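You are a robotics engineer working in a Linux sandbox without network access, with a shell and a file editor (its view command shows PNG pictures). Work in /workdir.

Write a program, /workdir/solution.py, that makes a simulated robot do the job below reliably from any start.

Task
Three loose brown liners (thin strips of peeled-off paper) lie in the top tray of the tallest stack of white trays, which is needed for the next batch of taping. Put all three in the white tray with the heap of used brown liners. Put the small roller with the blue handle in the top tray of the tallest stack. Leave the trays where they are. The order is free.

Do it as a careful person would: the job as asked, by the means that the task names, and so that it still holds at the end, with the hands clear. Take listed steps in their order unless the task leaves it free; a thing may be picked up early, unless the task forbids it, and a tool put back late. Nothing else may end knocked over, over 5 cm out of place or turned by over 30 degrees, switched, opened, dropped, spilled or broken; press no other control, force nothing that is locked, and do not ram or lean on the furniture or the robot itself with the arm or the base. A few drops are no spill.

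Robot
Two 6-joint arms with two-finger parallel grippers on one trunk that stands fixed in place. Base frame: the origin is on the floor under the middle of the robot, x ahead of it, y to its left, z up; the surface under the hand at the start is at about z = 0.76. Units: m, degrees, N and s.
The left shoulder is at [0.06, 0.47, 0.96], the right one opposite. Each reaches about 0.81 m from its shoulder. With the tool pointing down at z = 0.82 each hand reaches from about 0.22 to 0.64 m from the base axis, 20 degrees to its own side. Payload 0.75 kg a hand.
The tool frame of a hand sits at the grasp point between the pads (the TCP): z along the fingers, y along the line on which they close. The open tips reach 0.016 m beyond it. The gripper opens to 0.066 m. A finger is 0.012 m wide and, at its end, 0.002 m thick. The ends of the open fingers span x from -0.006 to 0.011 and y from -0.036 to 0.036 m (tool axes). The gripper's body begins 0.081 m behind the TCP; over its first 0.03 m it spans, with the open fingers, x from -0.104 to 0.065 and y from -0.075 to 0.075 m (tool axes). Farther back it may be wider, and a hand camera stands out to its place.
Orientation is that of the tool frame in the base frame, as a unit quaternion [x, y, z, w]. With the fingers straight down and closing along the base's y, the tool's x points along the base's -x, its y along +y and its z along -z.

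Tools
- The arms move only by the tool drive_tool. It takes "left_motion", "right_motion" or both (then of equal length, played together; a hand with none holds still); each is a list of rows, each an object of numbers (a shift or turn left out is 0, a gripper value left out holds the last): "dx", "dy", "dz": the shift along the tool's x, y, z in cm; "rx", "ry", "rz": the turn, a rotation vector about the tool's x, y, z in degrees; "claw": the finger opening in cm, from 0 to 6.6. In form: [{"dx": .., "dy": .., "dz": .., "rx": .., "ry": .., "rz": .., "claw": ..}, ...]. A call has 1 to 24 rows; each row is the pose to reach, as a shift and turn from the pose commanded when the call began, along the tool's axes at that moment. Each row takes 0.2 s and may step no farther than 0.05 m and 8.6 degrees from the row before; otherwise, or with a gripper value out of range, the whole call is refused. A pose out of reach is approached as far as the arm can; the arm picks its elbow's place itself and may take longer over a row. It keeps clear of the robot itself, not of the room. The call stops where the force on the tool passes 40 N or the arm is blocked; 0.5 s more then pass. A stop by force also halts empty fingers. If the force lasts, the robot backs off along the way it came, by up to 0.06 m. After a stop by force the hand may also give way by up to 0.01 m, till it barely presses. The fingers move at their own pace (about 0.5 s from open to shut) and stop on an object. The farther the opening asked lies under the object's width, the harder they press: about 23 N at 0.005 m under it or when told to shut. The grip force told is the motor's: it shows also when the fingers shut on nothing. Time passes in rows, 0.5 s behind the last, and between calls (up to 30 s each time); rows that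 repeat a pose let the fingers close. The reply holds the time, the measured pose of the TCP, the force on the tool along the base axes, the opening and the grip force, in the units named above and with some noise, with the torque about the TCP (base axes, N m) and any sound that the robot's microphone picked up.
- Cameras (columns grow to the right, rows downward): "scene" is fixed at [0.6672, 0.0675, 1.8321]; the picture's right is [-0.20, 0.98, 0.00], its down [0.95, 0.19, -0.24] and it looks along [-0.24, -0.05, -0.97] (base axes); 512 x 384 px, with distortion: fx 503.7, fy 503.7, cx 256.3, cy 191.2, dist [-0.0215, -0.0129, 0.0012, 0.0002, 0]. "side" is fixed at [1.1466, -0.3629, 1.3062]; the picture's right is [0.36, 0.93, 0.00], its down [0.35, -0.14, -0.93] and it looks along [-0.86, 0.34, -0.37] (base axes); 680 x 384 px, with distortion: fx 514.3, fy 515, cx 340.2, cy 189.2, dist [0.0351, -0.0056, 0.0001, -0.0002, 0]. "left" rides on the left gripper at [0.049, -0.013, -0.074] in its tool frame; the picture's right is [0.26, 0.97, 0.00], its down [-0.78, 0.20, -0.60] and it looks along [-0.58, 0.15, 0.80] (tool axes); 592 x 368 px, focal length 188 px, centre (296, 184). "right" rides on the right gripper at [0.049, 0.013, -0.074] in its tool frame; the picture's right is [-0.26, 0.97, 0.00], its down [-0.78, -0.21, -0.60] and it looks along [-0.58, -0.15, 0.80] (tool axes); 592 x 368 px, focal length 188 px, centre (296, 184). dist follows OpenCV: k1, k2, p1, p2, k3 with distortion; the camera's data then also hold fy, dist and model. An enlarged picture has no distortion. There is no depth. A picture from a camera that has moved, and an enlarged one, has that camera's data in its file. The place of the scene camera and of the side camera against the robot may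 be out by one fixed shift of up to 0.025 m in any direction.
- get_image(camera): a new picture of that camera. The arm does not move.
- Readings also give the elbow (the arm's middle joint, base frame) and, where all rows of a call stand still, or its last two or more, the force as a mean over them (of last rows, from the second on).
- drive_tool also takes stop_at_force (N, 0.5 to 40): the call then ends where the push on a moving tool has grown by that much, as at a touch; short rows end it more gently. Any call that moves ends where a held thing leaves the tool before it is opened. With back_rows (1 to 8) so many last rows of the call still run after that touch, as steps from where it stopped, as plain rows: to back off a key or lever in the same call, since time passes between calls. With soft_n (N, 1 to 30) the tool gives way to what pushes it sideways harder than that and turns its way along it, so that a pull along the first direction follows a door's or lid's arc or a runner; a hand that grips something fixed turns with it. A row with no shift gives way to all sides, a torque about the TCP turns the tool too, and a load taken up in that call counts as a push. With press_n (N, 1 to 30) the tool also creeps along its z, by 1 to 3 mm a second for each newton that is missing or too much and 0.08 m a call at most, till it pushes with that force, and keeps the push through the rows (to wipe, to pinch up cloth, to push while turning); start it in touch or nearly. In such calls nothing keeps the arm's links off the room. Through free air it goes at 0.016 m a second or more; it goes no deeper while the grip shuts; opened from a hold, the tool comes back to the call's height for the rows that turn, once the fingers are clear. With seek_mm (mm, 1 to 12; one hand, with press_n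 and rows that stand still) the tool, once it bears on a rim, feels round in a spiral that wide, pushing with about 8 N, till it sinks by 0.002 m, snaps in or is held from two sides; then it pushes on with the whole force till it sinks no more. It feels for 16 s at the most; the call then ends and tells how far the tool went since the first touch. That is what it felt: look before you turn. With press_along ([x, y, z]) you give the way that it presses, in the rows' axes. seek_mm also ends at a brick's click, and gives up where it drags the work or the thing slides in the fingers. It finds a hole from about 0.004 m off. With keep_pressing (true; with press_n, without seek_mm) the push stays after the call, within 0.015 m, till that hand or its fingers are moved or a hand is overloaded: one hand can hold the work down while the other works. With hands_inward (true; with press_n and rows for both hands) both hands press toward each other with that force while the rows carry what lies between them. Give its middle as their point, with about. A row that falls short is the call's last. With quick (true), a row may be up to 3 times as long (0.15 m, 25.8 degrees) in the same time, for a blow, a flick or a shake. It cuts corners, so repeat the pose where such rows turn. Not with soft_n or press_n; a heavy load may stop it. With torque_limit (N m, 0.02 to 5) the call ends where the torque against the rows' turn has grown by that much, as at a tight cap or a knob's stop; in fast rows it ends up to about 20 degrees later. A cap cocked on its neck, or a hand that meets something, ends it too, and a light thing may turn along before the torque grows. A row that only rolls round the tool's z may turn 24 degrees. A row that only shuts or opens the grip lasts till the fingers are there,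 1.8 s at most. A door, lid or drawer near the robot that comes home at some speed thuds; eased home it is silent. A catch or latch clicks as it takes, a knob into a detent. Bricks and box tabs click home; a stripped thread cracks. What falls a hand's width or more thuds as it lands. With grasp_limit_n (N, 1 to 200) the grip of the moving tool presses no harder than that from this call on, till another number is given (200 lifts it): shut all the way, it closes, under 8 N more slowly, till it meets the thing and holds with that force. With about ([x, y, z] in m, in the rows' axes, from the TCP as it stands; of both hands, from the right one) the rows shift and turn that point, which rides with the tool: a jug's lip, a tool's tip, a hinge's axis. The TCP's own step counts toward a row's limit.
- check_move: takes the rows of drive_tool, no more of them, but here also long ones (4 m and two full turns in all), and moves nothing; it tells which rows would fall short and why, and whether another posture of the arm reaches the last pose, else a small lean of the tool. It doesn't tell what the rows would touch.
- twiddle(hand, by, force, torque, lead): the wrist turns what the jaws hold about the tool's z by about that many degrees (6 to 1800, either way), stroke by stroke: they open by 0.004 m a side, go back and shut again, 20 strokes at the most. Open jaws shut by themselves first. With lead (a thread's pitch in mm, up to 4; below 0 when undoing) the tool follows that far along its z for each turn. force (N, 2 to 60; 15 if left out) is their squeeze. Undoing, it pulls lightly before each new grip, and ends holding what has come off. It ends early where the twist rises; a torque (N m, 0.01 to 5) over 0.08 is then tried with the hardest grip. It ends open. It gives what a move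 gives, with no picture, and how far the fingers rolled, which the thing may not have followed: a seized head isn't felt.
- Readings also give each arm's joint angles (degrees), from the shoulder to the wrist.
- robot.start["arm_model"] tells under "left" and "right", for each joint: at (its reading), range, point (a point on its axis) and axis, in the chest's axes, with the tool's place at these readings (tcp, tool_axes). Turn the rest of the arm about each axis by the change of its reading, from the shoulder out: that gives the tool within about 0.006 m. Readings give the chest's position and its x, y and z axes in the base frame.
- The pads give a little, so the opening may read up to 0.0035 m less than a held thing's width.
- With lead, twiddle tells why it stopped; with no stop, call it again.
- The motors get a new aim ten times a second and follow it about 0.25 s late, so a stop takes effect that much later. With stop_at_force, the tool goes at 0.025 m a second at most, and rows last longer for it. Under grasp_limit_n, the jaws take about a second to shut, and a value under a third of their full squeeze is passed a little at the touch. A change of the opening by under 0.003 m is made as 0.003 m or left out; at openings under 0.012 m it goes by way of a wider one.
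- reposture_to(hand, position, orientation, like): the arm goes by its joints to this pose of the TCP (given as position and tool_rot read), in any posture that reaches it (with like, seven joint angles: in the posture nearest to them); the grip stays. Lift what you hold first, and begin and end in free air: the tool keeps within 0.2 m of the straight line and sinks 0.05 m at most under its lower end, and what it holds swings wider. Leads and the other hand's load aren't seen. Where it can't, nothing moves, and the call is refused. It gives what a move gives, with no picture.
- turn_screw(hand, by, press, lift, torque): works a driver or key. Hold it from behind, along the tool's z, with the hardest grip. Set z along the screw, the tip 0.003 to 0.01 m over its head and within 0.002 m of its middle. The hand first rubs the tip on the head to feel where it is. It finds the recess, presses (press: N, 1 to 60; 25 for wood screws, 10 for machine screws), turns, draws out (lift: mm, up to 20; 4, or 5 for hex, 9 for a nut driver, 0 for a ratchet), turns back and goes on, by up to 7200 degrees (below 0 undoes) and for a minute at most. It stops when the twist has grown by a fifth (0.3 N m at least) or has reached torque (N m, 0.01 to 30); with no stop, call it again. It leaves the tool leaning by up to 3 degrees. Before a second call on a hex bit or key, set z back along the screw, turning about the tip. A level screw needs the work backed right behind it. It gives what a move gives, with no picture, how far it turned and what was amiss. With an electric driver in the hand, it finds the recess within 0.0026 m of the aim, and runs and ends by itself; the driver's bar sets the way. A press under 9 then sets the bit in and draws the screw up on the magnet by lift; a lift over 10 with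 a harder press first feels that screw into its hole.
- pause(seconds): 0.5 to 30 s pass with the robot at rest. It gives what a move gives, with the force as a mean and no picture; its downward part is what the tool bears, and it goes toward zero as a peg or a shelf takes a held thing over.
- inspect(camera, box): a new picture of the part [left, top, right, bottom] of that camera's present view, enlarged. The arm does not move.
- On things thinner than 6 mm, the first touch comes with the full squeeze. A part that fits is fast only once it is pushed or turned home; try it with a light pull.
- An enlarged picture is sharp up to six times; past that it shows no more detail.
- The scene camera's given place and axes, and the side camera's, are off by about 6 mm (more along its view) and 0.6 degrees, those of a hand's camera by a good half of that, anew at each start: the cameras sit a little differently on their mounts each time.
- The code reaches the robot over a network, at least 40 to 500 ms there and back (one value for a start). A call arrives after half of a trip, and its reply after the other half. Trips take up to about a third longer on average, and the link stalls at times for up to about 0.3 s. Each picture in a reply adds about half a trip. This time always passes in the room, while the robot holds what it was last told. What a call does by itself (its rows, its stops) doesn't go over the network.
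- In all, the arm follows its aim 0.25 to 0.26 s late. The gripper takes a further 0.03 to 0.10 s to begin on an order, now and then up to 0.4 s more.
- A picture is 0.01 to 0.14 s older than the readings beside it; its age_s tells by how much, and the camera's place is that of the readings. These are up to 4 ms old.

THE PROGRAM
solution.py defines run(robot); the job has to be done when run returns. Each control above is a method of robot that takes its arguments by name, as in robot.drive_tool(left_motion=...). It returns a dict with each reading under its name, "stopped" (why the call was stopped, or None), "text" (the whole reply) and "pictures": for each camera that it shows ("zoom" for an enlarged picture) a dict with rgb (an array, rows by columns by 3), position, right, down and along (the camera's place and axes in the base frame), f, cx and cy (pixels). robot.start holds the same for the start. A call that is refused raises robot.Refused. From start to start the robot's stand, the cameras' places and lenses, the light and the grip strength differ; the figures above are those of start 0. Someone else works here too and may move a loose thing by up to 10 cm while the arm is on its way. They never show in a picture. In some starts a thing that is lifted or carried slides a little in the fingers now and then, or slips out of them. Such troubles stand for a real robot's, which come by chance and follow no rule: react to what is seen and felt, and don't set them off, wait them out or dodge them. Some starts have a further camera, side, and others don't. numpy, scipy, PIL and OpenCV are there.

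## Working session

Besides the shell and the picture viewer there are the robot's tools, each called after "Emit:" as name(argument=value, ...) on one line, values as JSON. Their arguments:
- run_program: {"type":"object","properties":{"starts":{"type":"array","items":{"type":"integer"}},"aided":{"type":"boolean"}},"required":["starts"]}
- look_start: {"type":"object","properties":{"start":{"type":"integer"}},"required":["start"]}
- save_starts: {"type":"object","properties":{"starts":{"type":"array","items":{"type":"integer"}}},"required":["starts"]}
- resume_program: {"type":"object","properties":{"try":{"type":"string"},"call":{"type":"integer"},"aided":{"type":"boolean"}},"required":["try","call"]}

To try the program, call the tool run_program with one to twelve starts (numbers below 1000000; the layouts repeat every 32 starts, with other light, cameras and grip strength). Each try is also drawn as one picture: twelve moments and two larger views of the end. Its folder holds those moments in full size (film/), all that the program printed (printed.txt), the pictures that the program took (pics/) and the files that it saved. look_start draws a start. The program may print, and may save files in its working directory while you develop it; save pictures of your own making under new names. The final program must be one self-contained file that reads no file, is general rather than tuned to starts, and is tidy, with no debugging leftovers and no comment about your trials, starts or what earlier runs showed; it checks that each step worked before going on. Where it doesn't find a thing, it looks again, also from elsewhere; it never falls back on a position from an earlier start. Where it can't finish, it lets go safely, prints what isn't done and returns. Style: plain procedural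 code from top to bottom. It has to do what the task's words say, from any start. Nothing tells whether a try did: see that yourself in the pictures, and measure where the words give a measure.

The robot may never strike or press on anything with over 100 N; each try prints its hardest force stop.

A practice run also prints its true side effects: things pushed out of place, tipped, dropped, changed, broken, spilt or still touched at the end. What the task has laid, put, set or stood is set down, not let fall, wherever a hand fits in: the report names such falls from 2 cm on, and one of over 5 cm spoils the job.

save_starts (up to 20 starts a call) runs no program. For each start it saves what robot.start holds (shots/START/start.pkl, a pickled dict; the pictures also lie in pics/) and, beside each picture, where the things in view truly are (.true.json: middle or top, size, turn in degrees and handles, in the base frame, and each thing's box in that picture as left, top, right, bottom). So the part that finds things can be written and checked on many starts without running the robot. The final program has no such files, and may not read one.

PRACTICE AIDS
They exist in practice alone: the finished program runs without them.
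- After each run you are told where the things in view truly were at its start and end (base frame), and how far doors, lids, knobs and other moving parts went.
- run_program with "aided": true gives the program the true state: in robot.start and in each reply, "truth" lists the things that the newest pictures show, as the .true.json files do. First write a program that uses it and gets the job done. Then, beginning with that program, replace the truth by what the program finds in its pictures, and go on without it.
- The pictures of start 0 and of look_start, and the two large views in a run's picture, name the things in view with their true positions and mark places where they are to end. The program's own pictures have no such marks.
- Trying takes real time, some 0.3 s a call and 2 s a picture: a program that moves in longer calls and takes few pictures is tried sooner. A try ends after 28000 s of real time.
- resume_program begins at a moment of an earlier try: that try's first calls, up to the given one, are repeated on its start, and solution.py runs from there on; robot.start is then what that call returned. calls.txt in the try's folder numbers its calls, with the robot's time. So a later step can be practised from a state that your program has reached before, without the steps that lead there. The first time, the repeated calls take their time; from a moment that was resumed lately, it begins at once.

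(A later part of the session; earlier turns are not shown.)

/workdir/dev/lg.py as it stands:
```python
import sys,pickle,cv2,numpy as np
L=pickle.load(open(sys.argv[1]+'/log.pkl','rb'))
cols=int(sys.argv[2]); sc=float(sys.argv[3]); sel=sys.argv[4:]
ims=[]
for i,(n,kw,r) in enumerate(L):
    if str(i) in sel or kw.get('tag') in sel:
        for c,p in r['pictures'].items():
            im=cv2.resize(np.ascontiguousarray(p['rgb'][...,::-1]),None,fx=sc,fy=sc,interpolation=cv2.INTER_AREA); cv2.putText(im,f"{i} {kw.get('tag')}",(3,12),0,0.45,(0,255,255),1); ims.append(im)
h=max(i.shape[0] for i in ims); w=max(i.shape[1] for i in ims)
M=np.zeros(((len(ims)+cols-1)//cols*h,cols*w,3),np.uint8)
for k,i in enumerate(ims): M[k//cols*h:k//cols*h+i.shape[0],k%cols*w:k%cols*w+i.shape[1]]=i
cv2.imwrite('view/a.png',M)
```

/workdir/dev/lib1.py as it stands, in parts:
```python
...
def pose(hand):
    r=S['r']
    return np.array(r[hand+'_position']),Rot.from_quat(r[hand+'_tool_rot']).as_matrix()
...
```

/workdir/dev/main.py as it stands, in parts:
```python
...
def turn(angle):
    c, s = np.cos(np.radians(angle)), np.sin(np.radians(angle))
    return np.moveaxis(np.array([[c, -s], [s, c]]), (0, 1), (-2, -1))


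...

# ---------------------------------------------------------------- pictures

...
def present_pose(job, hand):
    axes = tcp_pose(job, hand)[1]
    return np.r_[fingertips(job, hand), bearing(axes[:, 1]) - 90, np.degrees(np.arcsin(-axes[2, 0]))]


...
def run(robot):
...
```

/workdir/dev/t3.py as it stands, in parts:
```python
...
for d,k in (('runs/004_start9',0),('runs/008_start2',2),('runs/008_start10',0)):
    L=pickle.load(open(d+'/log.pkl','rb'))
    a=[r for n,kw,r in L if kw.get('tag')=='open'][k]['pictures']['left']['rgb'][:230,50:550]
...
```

```bash
cd /workdir && cat > dev/sh.py <<'E'
import sys,re
for d in sys.argv[1:]:
    print('==',d, open(d+'/printed.txt').read()[-600:])
    for l in open(d+'/out.txt'):
        l=l.rstrip()
        if re.search(r'plan_liner_grip|plan_roller|ease_up|set_fingers \( \w+ 4\.',l): continue
        if ' match ' in l and 'None' not in l: continue
        if 'touch_down' in l and abs(float(l.split('-> ')[1].split()[0])-0.92)<0.012: continue
        if ' survey ' in l or 'search_table' in l: l=re.sub(r'trays \(.*?\) liners','L',l); l=re.sub(r'<paper|<handle|shift','',l)
        l=re.sub(r'\( (left|right) <.*?\) ->',r'\1',l)
        l=re.sub(r'F \[.*','',l)
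        l=l.replace('; the commanded pose is now the measured one','').replace('stopped in ','')
        print(' '.join(l.split())[:260])
E
python dev/sh.py runs/009_start13 runs/009_start12
```

```text
== runs/009_start13 
8 survey ( 0) -> True t 10.5 [0. 0. 0.] L ( [0.363 0.02 ] z0.922 n1337> [ 0.36 -0.069] z0.922 n1629> [0.519 0.007] z0.922 n2447>) roller [ 0.366 -0.283] z0.807 n1367> heap 14004 deliv 0
22 straddle left [ 0.363 0.02 0.922 -147.077 0. ]
22 plan_liner_place left [ 0.363 0.267 0.767 -51.689 0. ]
23 set_fingers ( left 0.4500) -> True tip [0.353 0.026 0.919] gap 0.0042 0.2
25 paper_at_fingertips ( left) -> True
33 touch_down ( left 2) -> 0.7628 tip [0.364 0.266 0.763] gap 0.0042 0.1
34 paper_at_fingertips ( left) -> True
40 fetch_liner () -> True
47 survey ( 0) -> True t 80.1 [-0.004 0.004 -0.003] L ( [ 0.358 -0.066] z0.919 n1631> [0.516 0.009] z0.919 n2439>) roller [ 0.361 -0.279] z0.803 n1371> heap 14636 deliv 0
58 straddle left [ 0.511 0.015 0.919 -46.381 27. ]
58 plan_liner_place left [ 0.36 0.32 0.763 -101.688 27. ]
59 set_fingers ( left 0.4500) -> True tip [0.508 0.018 0.917] gap 0.0049 0.1
61 paper_at_fingertips ( left) -> True
70 touch_down ( left 2) -> 0.7622 tip [0.361 0.321 0.762] gap 0.004 0.1
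71 paper_at_fingertips ( left) -> False
77 fetch_liner () -> False
84 survey ( 0) -> True t 139.6 [-0.008 0.003 -0.004] L ( [ 0.351 -0.067] z0.918 n1628> [0.475 0.039] z0.918 n1549>) roller [ 0.358 -0.28 ] z0.802 n1358> heap 14766 deliv 1
94 straddle left [ 0.477 0.038 0.918 -58.079 18. ]
94 plan_liner_place left [ 0.366 0.319 0.762 78.313 18. ]
95 STOP row 2 (left hand): the held thing left the tool
95 set_fingers ( left 0.3000) -> False tip [0.48 0.042 0.919] gap 0.0025 0.8
97 paper_at_fingertips ( left) -> True
107 touch_down ( left 2) -> 0.7627 tip [0.367 0.32 0.763] gap 0.0023 0.9
108 paper_at_fingertips ( left) -> True
114 fetch_liner () -> True
121 survey ( 0) -> True t 198.4 [-0.009 0.004 -0.005] L ( [ 0.349 -0.066] z0.917 n1634>) roller [ 0.357 -0.28 ] z0.801 n1372> heap 16586 deliv 1
133 straddle left [ 0.349 -0.066 0.917 -103.294 27. ]
133 plan_liner_place left [ 0.335 0.301 0.762 -91.689 27. ]
134 set_fingers ( left 0.4500) -> True tip [ 0.345 -0.068 0.918] gap 0.0046 0.1
136 paper_at_fingertips ( left) -> True
145 touch_down ( left 2) -> 0.7621 tip [0.336 0.299 0.762] gap 0.0051 0.1
146 paper_at_fingertips ( left) -> False
152 fetch_liner () -> False
159 survey ( 0) -> True t 260.1 [-0.009 0.005 -0.005] L ( [ 0.342 -0.003] z0.916 n720>) roller [ 0.357 -0.278] z0.801 n1365> heap 16627 deliv 2
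169 straddle left [ 0.334 -0.009 0.916 -145.382 0. ]
169 plan_liner_place left [ 0.335 0.322 0.76 -91.689 0. ]
170 set_fingers ( left 0.3000) -> True tip [ 0.333 -0.014 0.918] gap 0.003 0.3
172 paper_at_fingertips ( left) -> True
180 touch_down ( left 2) -> 0.7628 tip [0.335 0.322 0.763] gap 0.003 0.8
181 paper_at_fingertips ( left) -> True
186 fetch_liner () -> True
193 survey ( 0) -> True t 315.4 [-0.01 0.004 -0.005] L () roller [ 0.356 -0.279] z0.802 n1367> heap 16839 deliv 2
204 touch_down ( right) -> 0.8029 tip [ 0.35 -0.307 0.803] gap 0.046 0.0
205 straddle right [ 0.356 -0.303 0.802 88.834 0. ]
210 set_fingers ( right 0.0000) -> True tip [ 0.342 -0.311 0.805] gap 0.0152 28.2
218 fetch_roller () -> True
225 survey ( 0) -> True t 368.6 [-0.01 0.004 -0.005] L () roller [0.343 0.024] z0.916 n1363> heap 17049 deliv 3
== runs/009_start12 
7 survey ( 0) -> True t 11.3 [0. 0. 0.] L ( [0.452 0.003] z0.928 n1349> [ 0.455 -0.085] z0.928 n1635> [0.608 0.001] z0.928 n2377>) roller [ 0.473 -0.3 ] z0.814 n1354> heap 14043 deliv 0
22 straddle left [ 0.598 0.011 0.928 -42.775 45. ]
22 plan_liner_place left [ 0.435 0.279 0.77 -78.327 45. ]
23 set_fingers ( left 0.4500) -> True tip [0.6 0.017 0.922] gap 0.0035 0.9
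25 paper_at_fingertips ( left) -> True
34 touch_down ( left 2) -> 0.7523 tip [0.435 0.275 0.752] gap 0.005 0.0
35 paper_at_fingertips ( left) -> False
42 fetch_liner () -> False
48 survey ( 0) -> True t 86.4 [ 0.001 0.001 -0.005] L ( [0.454 0.004] z0.924 n1344> [ 0.457 -0.084] z0.924 n1632> [0.571 0.043] z0.924 n1746>) roller [ 0.474 -0.299] z0.809 n1356> heap 14031 deliv 0
61 straddle left [ 0.576 0.041 0.924 -23.628 42. ]
61 plan_liner_place left [ 0.437 0.249 0.765 -78.267 42. ]
62 set_fingers ( left 0.3000) -> True tip [0.591 0.041 0.924] gap 0.0035 0.4
64 paper_at_fingertips ( left) -> True
73 touch_down ( left 2) -> 0.7534 tip [0.434 0.249 0.753] gap 0.0027 0.1
74 paper_at_fingertips ( left) -> True
81 fetch_liner () -> True
87 survey ( 0) -> True t 159.2 [ 0.002 0. -0.006] L ( [0.451 0.002] z0.923 n1348> [ 0.455 -0.086] z0.923 n1638>) roller [ 0.475 -0.299] z0.809 n1351> heap 15012 deliv 0
98 straddle left [ 0.456 -0.077 0.923 -99.745 45. ]
98 plan_liner_place left [ 0.426 0.329 0.764 1.699 45. ]
99 set_fingers ( left 0.4500) -> True tip [ 0.468 -0.053 0.912] gap 0.0043 0.2
101 paper_at_fingertips ( left) -> True
110 touch_down ( left 2) -> 0.7562 tip [0.424 0.332 0.756] gap 0.0043 0.1
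111 paper_at_fingertips ( left) -> False
117 fetch_liner () -> False
123 survey ( 0) -> True t 227.7 [ 0.006 0.001 -0.006] L ( [0.455 0.003] z0.923 n1350> [ 0.459 -0.085] z0.923 n1633>) roller [ 0.479 -0.299] z0.809 n1353> heap 15030 deliv 1
134 straddle left [ 0.461 -0.069 0.923 -99.664 45. ]
134 plan_liner_place left [ 0.43 0.329 0.764 -38.317 45. ]
135 set_fingers ( left 0.3000) -> True tip [ 0.469 -0.045 0.912] gap 0.0022 0.0
137 paper_at_fingertips ( left) -> True
146 touch_down ( left 2) -> 0.7540 tip [0.43 0.329 0.754] gap 0.0025 0.0
147 paper_at_fingertips ( left) -> False
153 fetch_liner () -> False
159 survey ( 0) -> True t 294.3 [ 0.01 0.001 -0.01 ] L ( [0.459 0.003] z0.918 n1343> [ 0.463 -0.085] z0.918 n1636>) roller [ 0.483 -0.298] z0.805 n1351> heap 15012 deliv 1
170 straddle left [ 0.462 -0.09 0.918 -94.91 45. ]
170 plan_liner_place left [ 0.454 0.31 0.76 -58.309 45. ]
171 set_fingers ( left 0.0000) -> True tip [ 0.462 -0.079 0.913] gap 0.0015 21.1
173 paper_at_fingertips ( left) -> True
181 touch_down ( left 2) -> 0.7540 tip [0.451 0.31 0.754] gap 0.0015 20.8
182 paper_at_fingertips ( left) -> True
189 fetch_liner () -> True
195 survey ( 0) -> True t 359.3 [ 0.009 0.006 -0.014] L ( [0.457 0.008] z0.915 n1344>) roller [ 0.482 -0.294] z0.801 n1356> heap 15801 deliv 1
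214 straddle left [ 0.457 0.008 0.915 11.995 39. ]
214 plan_liner_place left [ 0.432 0.324 0.756 41.694 39. ]
215 set_fingers ( left 0.4500) -> True tip [ 0.458 -0.008 0.923] gap 0.005 3.1
216 STOP row 4 (left hand): the held thing left the tool
218 paper_at_fingertips ( left) -> True
225 touch_down ( left 2) -> 0.7607 tip [0.432 0.326 0.761] gap 0.0035 0.1
226 paper_at_fingertips ( left) -> True
232 fetch_liner () -> True
238 survey ( 0) -> True t 436.6 [ 0.007 0.001 -0.01 ] L () roller [ 0.48 -0.298] z0.805 n1355> heap 16801 deliv 2
248 touch_down ( right) -> 0.7998 tip [ 0.477 -0.323 0.8 ] gap 0.046 0.2
249 straddle right [ 0.481 -0.322 0.805 92.041 16. ]
256 set_fingers ( right 0.0000) -> True tip [ 0.468 -0.325 0.803] gap 0.0165 21.4
264 fetch_roller () -> True
271 survey ( 0) -> True t 502.1 [ 0.007 0.001 -0.01 ] L () roller [0.436 0.009] z0.918 n1347> heap 16811 deliv 3
```

```bash
cd /workdir && grep -n "match\|touch_down" runs/009_start12/out.txt | sed -n 11,36p | cut -c1-200 | sed 's/<paper//'; python dev/lg.py runs/009_start12 3 0.85 93 94 98 101 134 170 173 214 218; 
```

```text
51:91 match (  [ 0.455 -0.086] z0.923 n1638> 0.9229 [0. 0.] 0.0500) -> [0.012 0.026] 
53:93 match (  [ 0.455 -0.086] z0.923 n1638> 0.9229 [0.012 0.026] 0.0300) -> [0.011 0.027] 
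54:97 touch_down ( left) -> 0.9133 tip [ 0.468 -0.053  0.913] gap 0.042 0.0 F [6.4, -3.1, 7.3]
55:98 match (  [ 0.455 -0.086] z0.923 n1638> 0.9133 [0.011 0.027] 0.0350) -> [0.008 0.016] 
60:110 touch_down ( left 2) -> 0.7562 tip [0.424 0.332 0.756] gap 0.0043 0.1 F [-5.7, 4.3, 12.1]
71:127 match (  [ 0.459 -0.085] z0.923 n1633> 0.9230 [0. 0.] 0.0500) -> [0.008 0.027] 
73:129 match (  [ 0.459 -0.085] z0.923 n1633> 0.9230 [0.008 0.027] 0.0300) -> [0.007 0.028] 
74:133 touch_down ( left) -> 0.9125 tip [ 0.469 -0.045  0.912] gap 0.0423 0.1 F [10.9, -7.2, 9.9]
75:134 match (  [ 0.459 -0.085] z0.923 n1633> 0.9125 [0.007 0.028] 0.0350) -> [0.004 0.018] 
80:146 touch_down ( left 2) -> 0.7540 tip [0.43  0.329 0.754] gap 0.0025 0.0 F [-5.7, 0.0, 12.5]
91:163 match (  [ 0.463 -0.085] z0.918 n1636> 0.9182 [0. 0.] 0.0500) -> [0.001 0.017] 
93:166 match (  [ 0.463 -0.085] z0.918 n1636> 0.9182 [0.001 0.017] 0.0300) -> [0.001 0.013] 
94:169 touch_down ( left) -> 0.9145 tip [ 0.464 -0.078  0.914] gap 0.0423 0.1 F [15.9, -14.0, 10.2]
95:170 match (  [ 0.463 -0.085] z0.918 n1636> 0.9145 [0.001 0.013] 0.0350) -> [-0.003 0.009] 
100:181 touch_down ( left 2) -> 0.7540 tip [0.451 0.31  0.754] gap 0.0015 20.8 F [-8.5, 0.8, 9.3]
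109:199 match (  [0.457 0.008] z0.915 n1344> 0.9145 [0. 0.] 0.0500) -> [ 0.011 -0.009] 
111:201 match (  [0.457 0.008] z0.915 n1344> 0.9145 [ 0.011 -0.009] 0.0300) -> [ 0.006 -0.007] 
112:204 touch_down ( left) -> 0.9239 tip [ 0.464 -0.     0.924] gap 0.0413 0.0 F [5.1, -10.1, 7.7]
113:205 match (  [0.457 0.008] z0.915 n1344> 0.9239 [ 0.006 -0.007] 0.0350) -> [-0.006 -0.011] 
114:209 match (  [0.457 0.008] z0.915 n1344> 0.9239 [-0.006 -0.011] 0.0300) -> [-0.004 -0.012] 
115:213 touch_down ( left) -> 0.9234 tip [ 0.456 -0.007  0.923] gap 0.0408 0.0 F [8.3, -21.0, 12.9]
116:214 match (  [0.457 0.008] z0.915 n1344> 0.9234 [-0.004 -0.012] 0.0350) -> [-0.004 -0.012] 
122:225 touch_down ( left 2) -> 0.7607 tip [0.432 0.326 0.761] gap 0.0035 0.1 F [-7.1, 4.9, 9.3]
131:241 match ( <handle [ 0.48  -0.298] z0.805 n1355> 0.8048 [0. 0.] 0.0500) -> [-0.006 -0.005] 
133:243 match ( <handle [ 0.48  -0.298] z0.805 n1355> 0.8048 [-0.006 -0.005] 0.0300) -> [-0.004 -0.003] 
134:248 touch_down ( right) -> 0.7998 tip [ 0.477 -0.323  0.8  ] gap 0.046 0.2 F [5.5, -1.0, 8.2]
```

View /workdir/view/a.png

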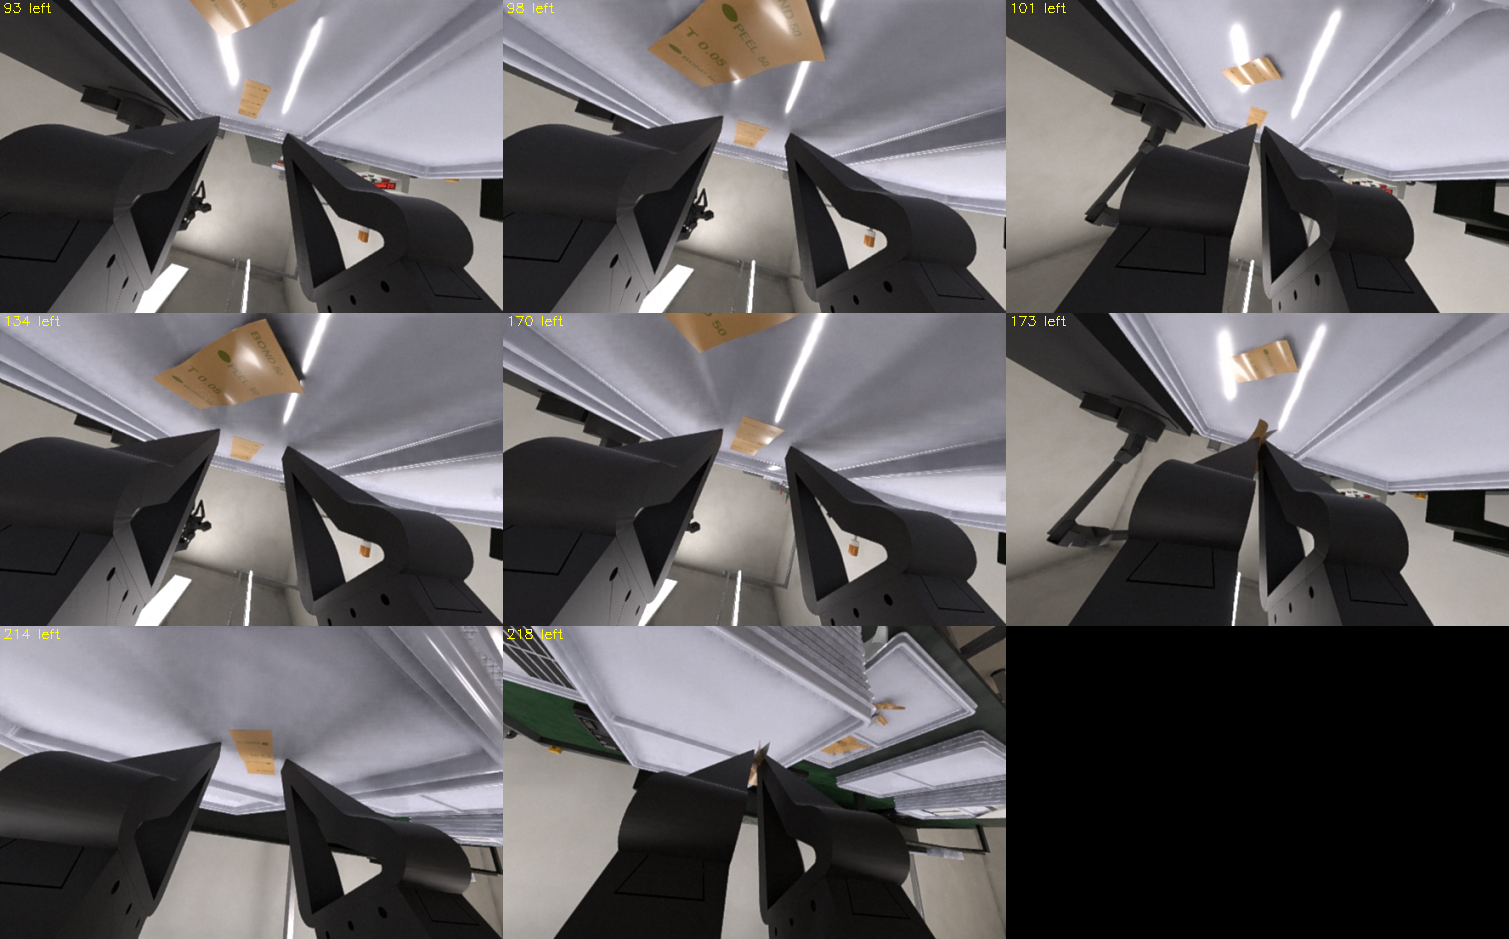

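```bash
cd /workdir && cat > dev/crop.py <<'E'
import sys,pickle,cv2,numpy as np
# crop.py cols run:idx,idx ... : fingertip crops
cols=int(sys.argv[1]); ims=[]
for a in sys.argv[2:]:
    d,ids=a.split(':'); L=pickle.load(open('runs/'+d+'/log.pkl','rb'))
    for i in ids.split(','):
        p=list(L[int(i)][2]['pictures'].values())[0]; im=np.ascontiguousarray(p['rgb'][...,::-1]); f=p['f']/188
        cx,cy=int(p['cx']),int(p['cy']); im=im[max(0,cy-int(140*f)):cy+int(50*f),cx-int(95*f):cx+int(95*f)]
        im=cv2.resize(im,(250,250),interpolation=cv2.INTER_CUBIC); cv2.putText(im,f"{d} {i}",(3,12),0,0.45,(0,0,255),1); ims.append(im)
M=np.zeros(((len(ims)+cols-1)//cols*250,cols*250,3),np.uint8)
for k,i in enumerate(ims): M[k//cols*250:k//cols*250+250,k%cols*250:k%cols*250+250]=i
cv2.imwrite('view/a.png',M)
E
python dev/crop.py 6 009_start0:53,56,18,22,87,90 009_start13:58,61,133,136,22,25 009_start12:22,25,61,64 009_start13:94,97
```

```text
(no output)
```

View /workdir/view/a.png

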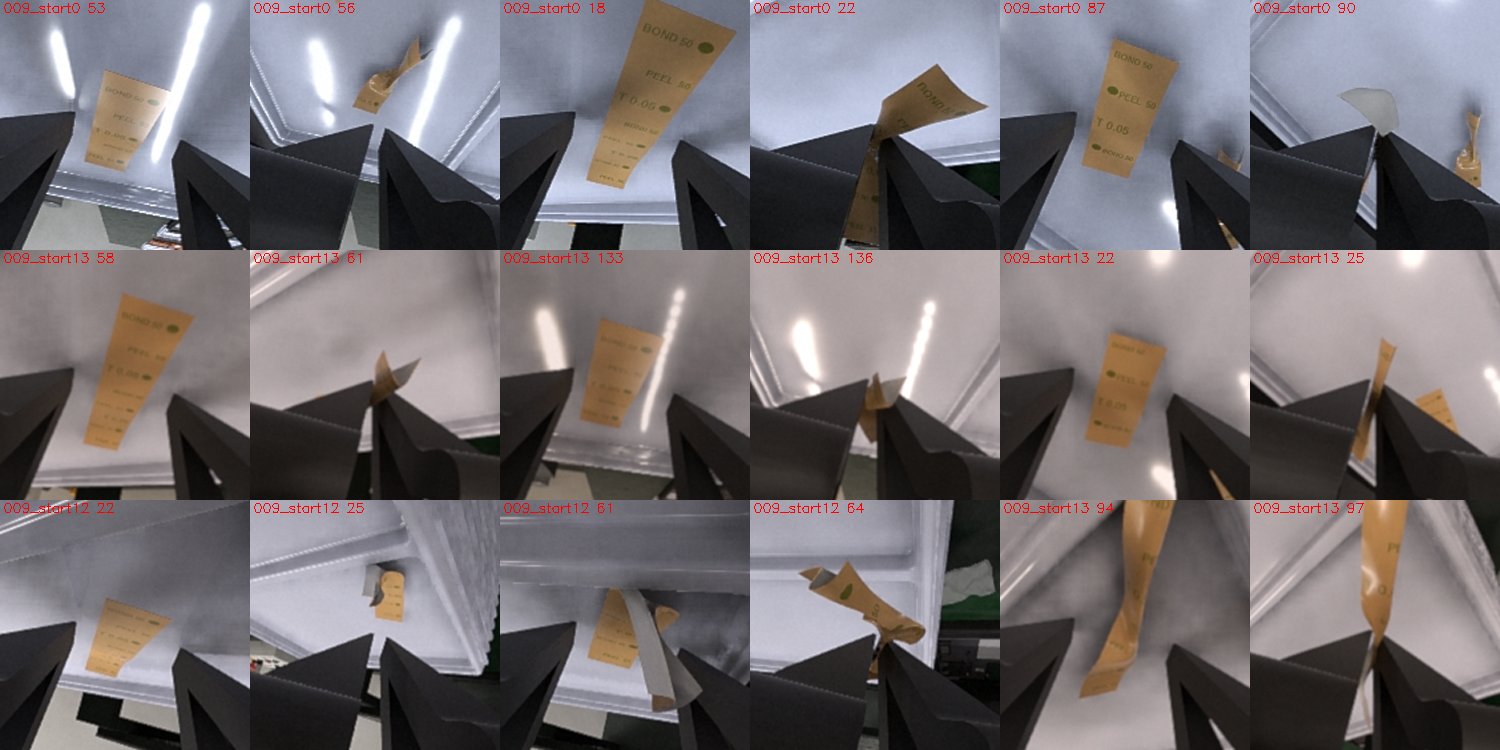

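```bash
cd /workdir
cat > dev/t7.py <<'E'
import sys,re,pickle; sys.path.insert(0,'dev')
from main import *
import main
np.set_printoptions(precision=0,suppress=True,linewidth=200)
for d in sys.argv[1:]:
    L=pickle.load(open(d+'/log.pkl','rb'))
    class R:
        i=0; start=L[0][2]; Refused=Exception
        def __getattr__(s,n):
            def f(**k):
                R.i+=1; assert L[R.i][0]==n,(R.i,n); return L[R.i][2]
            return f
    om=match; hist=[]
    def m(pic,thing,floor,around,reach):
        r=om(pic,thing,floor,around,reach); hist.append((pic,floor,r))
        if reach==0.035:
            rd=L[R.i-1][2]; hand=L[R.i][1]['camera']; pose=present_pose({'reading':rd},hand)
            T=turn(pose[3]); c=thing['points'].mean(0)
            f=lambda s: None if s is None else (c+s-pose[:2])@T*1000
            print(d[-7:],R.i,'tilt %.0f dz %.0f'%(pose[4],1000*(floor-thing['floor'])),'as run',*[f(h[2]) for h in hist[-3:]],'| refit',*[f(om(h[0],thing,floor,np.zeros(2),0.045)) for h in hist[-3:]],'scene',f(np.zeros(2)))
        return r
    main.match=m
    run(R())
    main.match=om
E
python dev/t7.py runs/009_start12 > /tmp/a & python dev/t7.py runs/009_start0 runs/009_start13; wait; cat /tmp/a
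```

```text
_start0 18 tilt 34 dz -4 as run [-4. -1.] [-6. -0.] [7. 1.] | refit [ 4. -1.] [1. 1.] [10.  1.] scene [9. 3.]
_start0 53 tilt 37 dz 1 as run [ 6. -1.] [ 2. -3.] [ 2. -4.] | refit [ 4. -0.] [ 0. -3.] [ 2. -4.] scene [9. 8.]
_start0 87 tilt 6 dz -1 as run [-11.   0.] [-11.  -2.] [-11.  -3.] | refit [-11.   0.] [-10.  -2.] [-11.  -3.] scene [-10.   7.]
_start0 123 tilt 36 dz 1 as run [-6. -0.] [-2. -1.] [ 3. -2.] | refit [-6. -0.] [-4. -1.] [ 3. -2.] scene [-10.   2.]
_start0 160 tilt 0 dz -3 as run [24. -2.] [21. -0.] [21. -0.] | refit [26. -2.] [21. -0.] [20.  0.] scene [12. -6.]
_start0 190 tilt -0 dz -2 as run [-22.   4.] [-22.  -1.] [-19.  -3.] | refit [-21.   4.] [-22.  -1.] [-17.  -3.] scene [-6. -4.]
start13 22 tilt 0 dz -3 as run [ 8. -2.] [-2. -0.] [-2. -0.] | refit [ 8. -3.] [-2. -0.] [-2. -0.] scene [-5. 10.]
start13 58 tilt 28 dz -2 as run [2. 2.] [3. 0.] [ 8. -0.] | refit [5. 2.] [5. 1.] [ 8. -0.] scene [11.  5.]
start13 94 tilt 18 dz -1 as run [-4. -1.] [-5. -1.] [-4. -2.] | refit [-4. -1.] [-5. -1.] [-4. -2.] scene [-2. -2.]
start13 133 tilt 28 dz 0 as run [-5. -2.] [-5. -4.] [-2. -4.] | refit [-5. -2.] [-5. -4.] [-2. -4.] scene [-1. -0.]
start13 169 tilt 0 dz 2 as run [-13.  -3.] [-10.  -2.] [-9. -2.] | refit [-13.  -3.] [-10.  -3.] [-9. -2.] scene [-13.  -3.]
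start13 205 tilt -0 dz 1 as run [26. -0.] [24. -0.] [21. -2.] | refit [26. -0.] [23. -0.] [21. -2.] scene [28. -6.]
start12 22 tilt 48 dz -5 as run [27.  1.] [10. -1.] [18. -4.] | refit [32.  2.] [19. -0.] [21. -4.] scene [17. -6.]
start12 61 tilt 43 dz -0 as run [-4. -2.] [-8. -1.] [-8. -3.] | refit [-4. -2.] [-8. -1.] [-8. -3.] scene [-18.  -2.]
start12 98 tilt 46 dz -10 as run [ 7. -0.] [ 6. -1.] [17. -2.] | refit [20.  2.] [20.  0.] [17. -2.] scene [34. -7.]
start12 134 tilt 46 dz -10 as run [13. -0.] [13. -2.] [23. -3.] | refit [27.  3.] [29.  0.] [23. -3.] scene [41. -4.]
start12 170 tilt 46 dz -4 as run [-10.  -2.] [-6. -1.] [-2. -5.] | refit [-6. -0.] [ 1. -1.] [-1. -5.] scene [ 7. -1.]
start12 205 tilt 39 dz 9 as run [ 5. -2.] [0. 1.] [-12.  -0.] | refit [-9. -3.] [-11.  -1.] [-12.  -0.] scene [-4.  9.]
start12 214 tilt 40 dz 9 as run [-4.  5.] [-2.  3.] [-2.  3.] | refit [-3.  5.] [-1.  3.] [-2.  3.] scene [ 5. 14.]
start12 249 tilt 16 dz -5 as run [20.  3.] [22.  1.] [33. -4.] | refit [24.  2.] [28. -1.] [33. -4.] scene [25. -4.]
```

```bash
cd /workdir && for d in 005 006 007; do echo == $d; ls runs/${d}_start9 | tr '\n' ' '; head -c 1800 runs/${d}_start9/printed.txt; head -c 2200 runs/${d}_start9/out.txt 2>/dev/null; done; python - <<'E'
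import json,glob
for s in range(20):
    for f in glob.glob(f'shots/{s}/pics/*scene.true.json'):
        print(s,[(t['centre'][:2],t['yaw']) for t in json.load(open(f))['things'] if t['name']=='work tray'],end='; ')
E
```

```text
== 005
calls.txt film film.png log.pkl out.txt pics printed.txt solution.py 2 out t 7.7 p [ 0.316 -0.08   1.044] err [ 1. 15.  4.] F [-0.4, 1.0, 2.3] gap 0.0 26.1 
3 carry t 11.2 p [0.273 0.329 1.03 ] err [-32.   9.  10.] F [11.0, -8.1, 4.3] gap 0.0 25.7 
4  t 12.7 p [0.277 0.243 1.01 ] err [-28.  18.  10.] F [-8.7, 9.5, -4.9] gap 0.0 25.8 
5  t 14.5 p [0.279 0.238 0.858] err [-26.  13.  18.] F [1.9, -2.9, 6.5] gap 0.0 26.0 
6  t 15.5 p [0.279 0.238 0.817] err [-26.  13.  16.] F [1.7, -3.2, 4.7] gap 0.0 26.0 
7  t 17.7 p [0.278 0.238 1.029] err [-27.  13.  -1.] F [0.4, 0.8, -9.3] gap 0.0 25.1 
8 out t 21.4 p [ 0.314 -0.079  1.044] err [-1. 16.  4.] F [-11.8, 21.1, -9.3] gap 0.0 26.0 
9 carry t 26.8 p [0.274 0.331 1.03 ] err [-31.  11.  10.] F [10.2, -8.1, 4.3] gap 0.0 25.3 
10  t 28.9 p [0.276 0.243 1.01 ] err [-29.  18.  10.] F [-8.4, 9.7, -5.3] gap 0.0 25.8 
11  t 31.7 p [0.278 0.239 0.856] err [-27.  14.  16.] F [2.1, -2.7, 6.6] gap 0.0 26.0 
12  t 32.9 p [0.279 0.239 0.816] err [-26.  14.  16.] F [1.9, -2.6, 6.3] gap 0.0 26.2 
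13  t 36.7 p [0.279 0.239 1.031] err [-26.  14.   1.] F [0.0, 0.6, -9.2] gap 0.0 25.8 
every row is in reach ['stopped', 'text', 'every row is in reach', 'truth', 'pictures']
every row is in reach ['stopped', 'text', 'every row is in reach', 'truth', 'pictures']
left hand would fall short: row 1 (row 1: the arm is stretched; short by 0.061 m and 0.0 degrees; no clear posture reaches the last pose from here; it does with the tool turned by [-8.0, -29.0, 0.0] degrees about the base axes) ['stopped', 'text', 'left hand would fall short', 'truth', 'pictures']
left hand would fall short: row 1 (row 1: the arm is stretched; short by 0.111 m and 0.0 degrees; no clear posture reaches the last pose from here) ['stopped', 'text', 'left hand would fall short', 'truth', 'pictures']
left hand would fall short: row 1 (row 1: the arm is stretched; short by 0.161 m and 0.0 degrees; no clear posture reaches the last pose from here) ['stopped', 'text', 'left hand would fall short', 'truth', 'pictures']
== 006
calls.txt film film.png log.pkl out.txt pics printed.txt solution.py Traceback (most recent call last):
  File "<frozen runpy>", line 203, in _run_module_as_main
  File "<frozen runpy>", line 88, in _run_code
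  File "solution.py", line 74, in run
    try: work(robot)
         ~~~~^^^^^^^
  File "solution.py", line 86, in work
    zoom(robot,'side',pose(h)[0],0.06,'a')
    ~~~~^^^^^^^^^^^^^^^^^^^^^^^^^^^^^^^^^^
  File "solution.py", line 67, in zoom
    c=robot.start['pictures'][cam]; v=p-c['position']; z=v@c['along']
      ~~~~~~~~~~~~~~~~~~~~~~~^^^^^
KeyError: 'side'
    liner [ 0.001 -0.003 -0.008] 0.42
2 carry t 66.8 p [0.309 0.117 1.01 ] err [0. 0. 0.] F [-0.9, 2.6, -1.1] gap 0.0016 30.2 stopped in row 10 (left hand): the force on the tool passed its limit 
t: 66.8
left_position: [0.3095, 0.1171, 1.0095]
left_tool_rot: [0.496, 0.862, -0.083, 0.063]
left_contact_force: [-0.9, 2.6, -1.1]
left_torque: [-0.13, 0.03, 0.0]
left_finger_gap: 0.0016
left_grasp_force: 30.2
left_joint angles: [51.9, 7.7, 0.0, 90.8, 6.4, 71.3, -9.5]
left_elbow: [0.1212, 0.392, 1.2
    liner [-0.004  0.001 -0.011] 0.38
== 007
calls.txt film film.png log.pkl out.txt pics printed.txt solution.py     liner [ 0.001 -0.003 -0.008] 0.42
2 carry t 66.8 p [0.309 0.117 1.01 ] err [0. 0. 0.] F [-0.9, 2.6, -1.1] gap 0.0016 30.2 stopped in row 10 (left hand): the force on the tool passed its limit 
t: 66.8
left_position: [0.3095, 0.1171, 1.0095]
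left_tool_rot: [0.496, 0.862, -0.083, 0.063]
left_contact_force: [-0.9, 2.6, -1.1]
left_torque: [-0.13, 0.03, 0.0]
left_finger_gap: 0.0016
left_grasp_force: 30.2
left_joint angles: [51.9, 7.7, 0.0, 90.8, 6.4, 71.3, -9.5]
left_elbow: [0.1212, 0.392, 1.2
    liner [-0.004  0.001 -0.011] 0.38
5 pause t 70.8 p [0.31  0.117 1.009] err [ 0.  0. -0.] F [-1.4, 2.5, -1.3] gap 0.0016 30.0 
    liner [-0.004  0.001 -0.01 ] 0.38
7 slow t 72.3 p [0.309 0.118 1.008] err [0. 0. 0.] F [0.2, 0.8, 0.5] gap 0.0016 29.9 stopped in row 4 (left hand): the force on the tool passed its limit a
    liner [-0.004  0.001 -0.01 ] 0.38
9 slow t 73.9 p [0.309 0.119 1.008] err [0. 0. 0.] F [2.4, -2.3, 2.6] gap 0.0016 30.0 stopped in row 4 (left hand): the force on the tool passed its limit a
    liner [-0.004  0.001 -0.011] 0.38
11 slow t 75.3 p [0.309 0.119 1.007] err [0. 0. 0.] F [3.3, -2.5, 1.7] gap 0.0016 30.1 stopped in row 4 (left hand): the force on the tool passed its limit a
    liner [-0.004  0.002 -0.01 ] 0.37
13 slow t 76.8 p [0.308 0.12  1.006] err [0. 0. 0.] F [4.1, -3.7, 3.6] gap 0.0016 30.3 stopped in row 4 (left hand): the force on the tool passed its limit a
    liner [-0.004  0.001 -0.01 ] 0.39
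16 open t 79.3 p [0.308 0.12  1.006] err [0. 0. 0.] F [0.1, 0.9, -0.3] gap 0.0416 0.1 
    liner [-0.004 -0.001 -0.007] 0.42
    liner [-0.008 -0.    -0.012] 0.54
    liner [-0.009 -0.    -0.015] 0.49
0 [([0.441, -0.038], -90.0)]; 1 [([0.472, -0.023], -94.0)]; 2 [([0.408, -0.028], -94.0)]; 3 [([0.426, -0.006], -93.0)]; 4 [([0.519, -0.028], -96.0)]; 5 [([0.534, -0.05], -98.0)]; 6 [([0.477, -0.118], -93.0)]; 7 [([0.429, -0.027], -88.0)]; 8 [([0.469, -0.038], -97.0)]; 9 [([0.4, -0.046], -91.0)]; 10 [([0.459, 0.055], -89.0)]; 11 [([0.472, -0.021], -86.0)]; 12 [([0.547, -0.027], -89.0)]; 13 [([0.43, -0.021], -93.0)]; 14 [([0.414, -0.014], -95.0)]; 15 [([0.553, -0.016], -85.0)]; 16 [([0.474, -0.009], -91.0)]; 17 [([0.418, -0.025], -91.0)]; 18 [([0.441, -0.017], -97.0)]; 19 [([0.471, -0.023], -93.0)]; 
```

View /workdir/runs/007_start9/film.png

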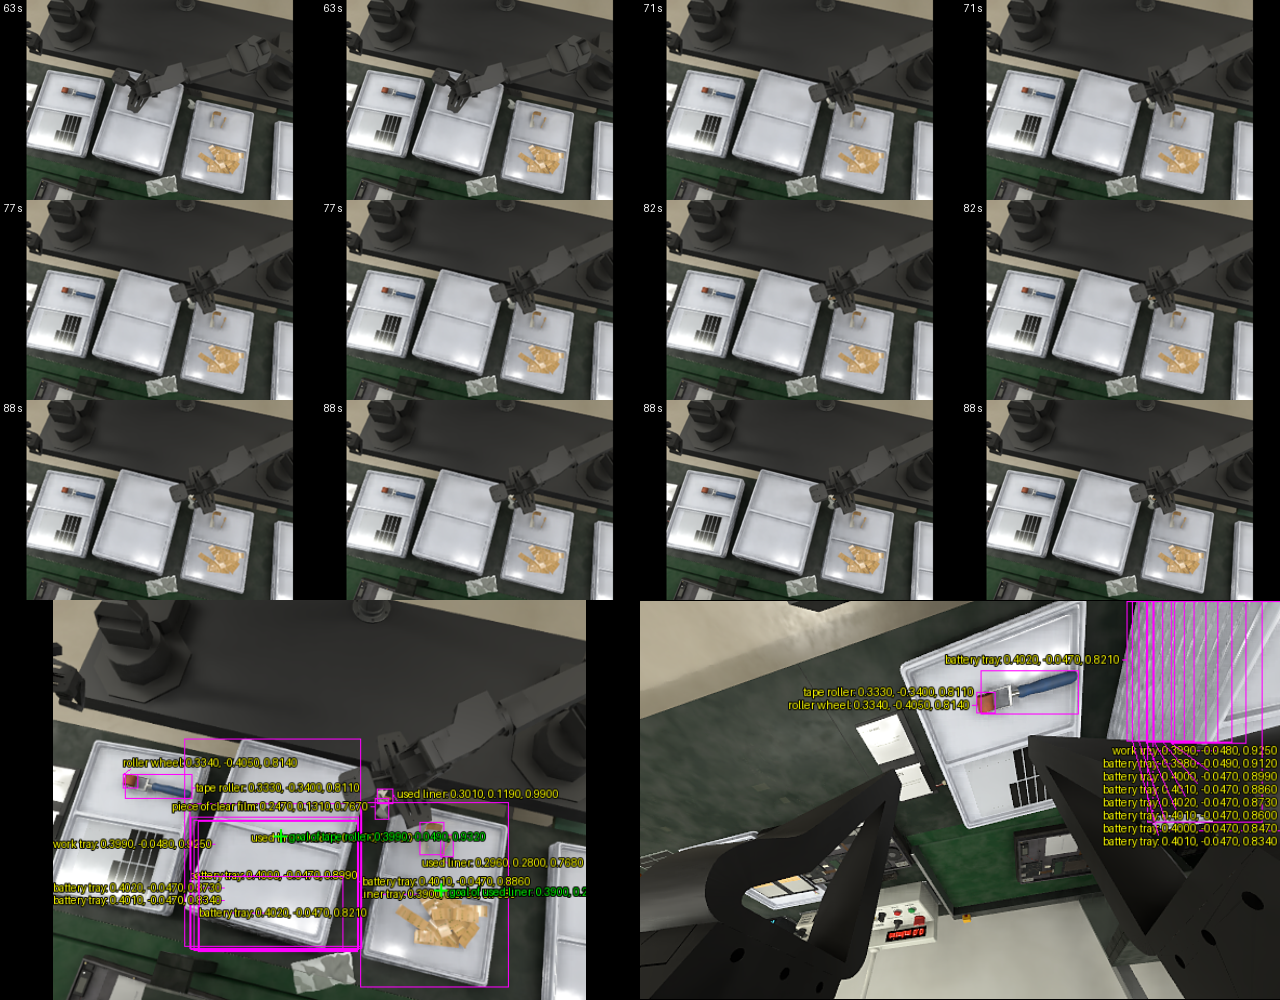

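```bash
cd /workdir && ls runs/004_start9; python - <<'E'
import pickle,glob,os
for d in sorted(glob.glob('runs/00[3489]*')):
    if not os.path.exists(d+'/log.pkl'): continue
    L=pickle.load(open(d+'/log.pkl','rb'))
    for i,(n,k,r) in enumerate(L):
        if r.get('stopped') and 'force' in r['stopped']:
            print(d[5:],i,r['left_position'],r['left_finger_gap'],r['left_grasp_force'],r['left_contact_force'],r['stopped'][60:150])
E
```

```text
calls.txt
film
film.png
log.pkl
pics
printed.txt
solution.py
004_start0 5 [0.5143, -0.0005, 0.9594] 0.0421 0.0 [0.2, -0.1, -0.5] ts limit at 40 N (the readings are from after the stop); the commanded pose is now the mea
004_start9 16 [0.3084, 0.2242, 0.8065] 0.0013 32.8 [3.1, -3.9, -5.5] ts limit at 40 N (the readings are from after the stop); the commanded pose is now the mea
004_start9 51 [0.3078, 0.0538, 1.0061] 0.0016 30.0 [0.8, -1.4, 2.5] ts limit at 40 N (the readings are from after the stop); the commanded pose is now the mea
004_start9 52 [0.3079, 0.0532, 1.0052] 0.0016 29.8 [4.5, -5.4, 3.8] ts limit at 40 N (the readings are from after the stop); the commanded pose is now the mea
004_start9 53 [0.3083, 0.0519, 1.0053] 0.0016 30.4 [5.4, -9.8, 5.2] ts limit at 40 N (the readings are from after the stop); the commanded pose is now the mea
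004_start9 54 [0.3086, 0.0506, 1.0055] 0.0016 29.4 [5.9, -8.3, 6.0] ts limit at 40 N (the readings are from after the stop); the commanded pose is now the mea
004_start9 57 [0.3052, 0.0334, 1.0133] 0.0416 0.0 [11.1, -22.2, 8.0] ts limit at 40 N (the readings are from after the stop); the commanded pose is now the mea
```

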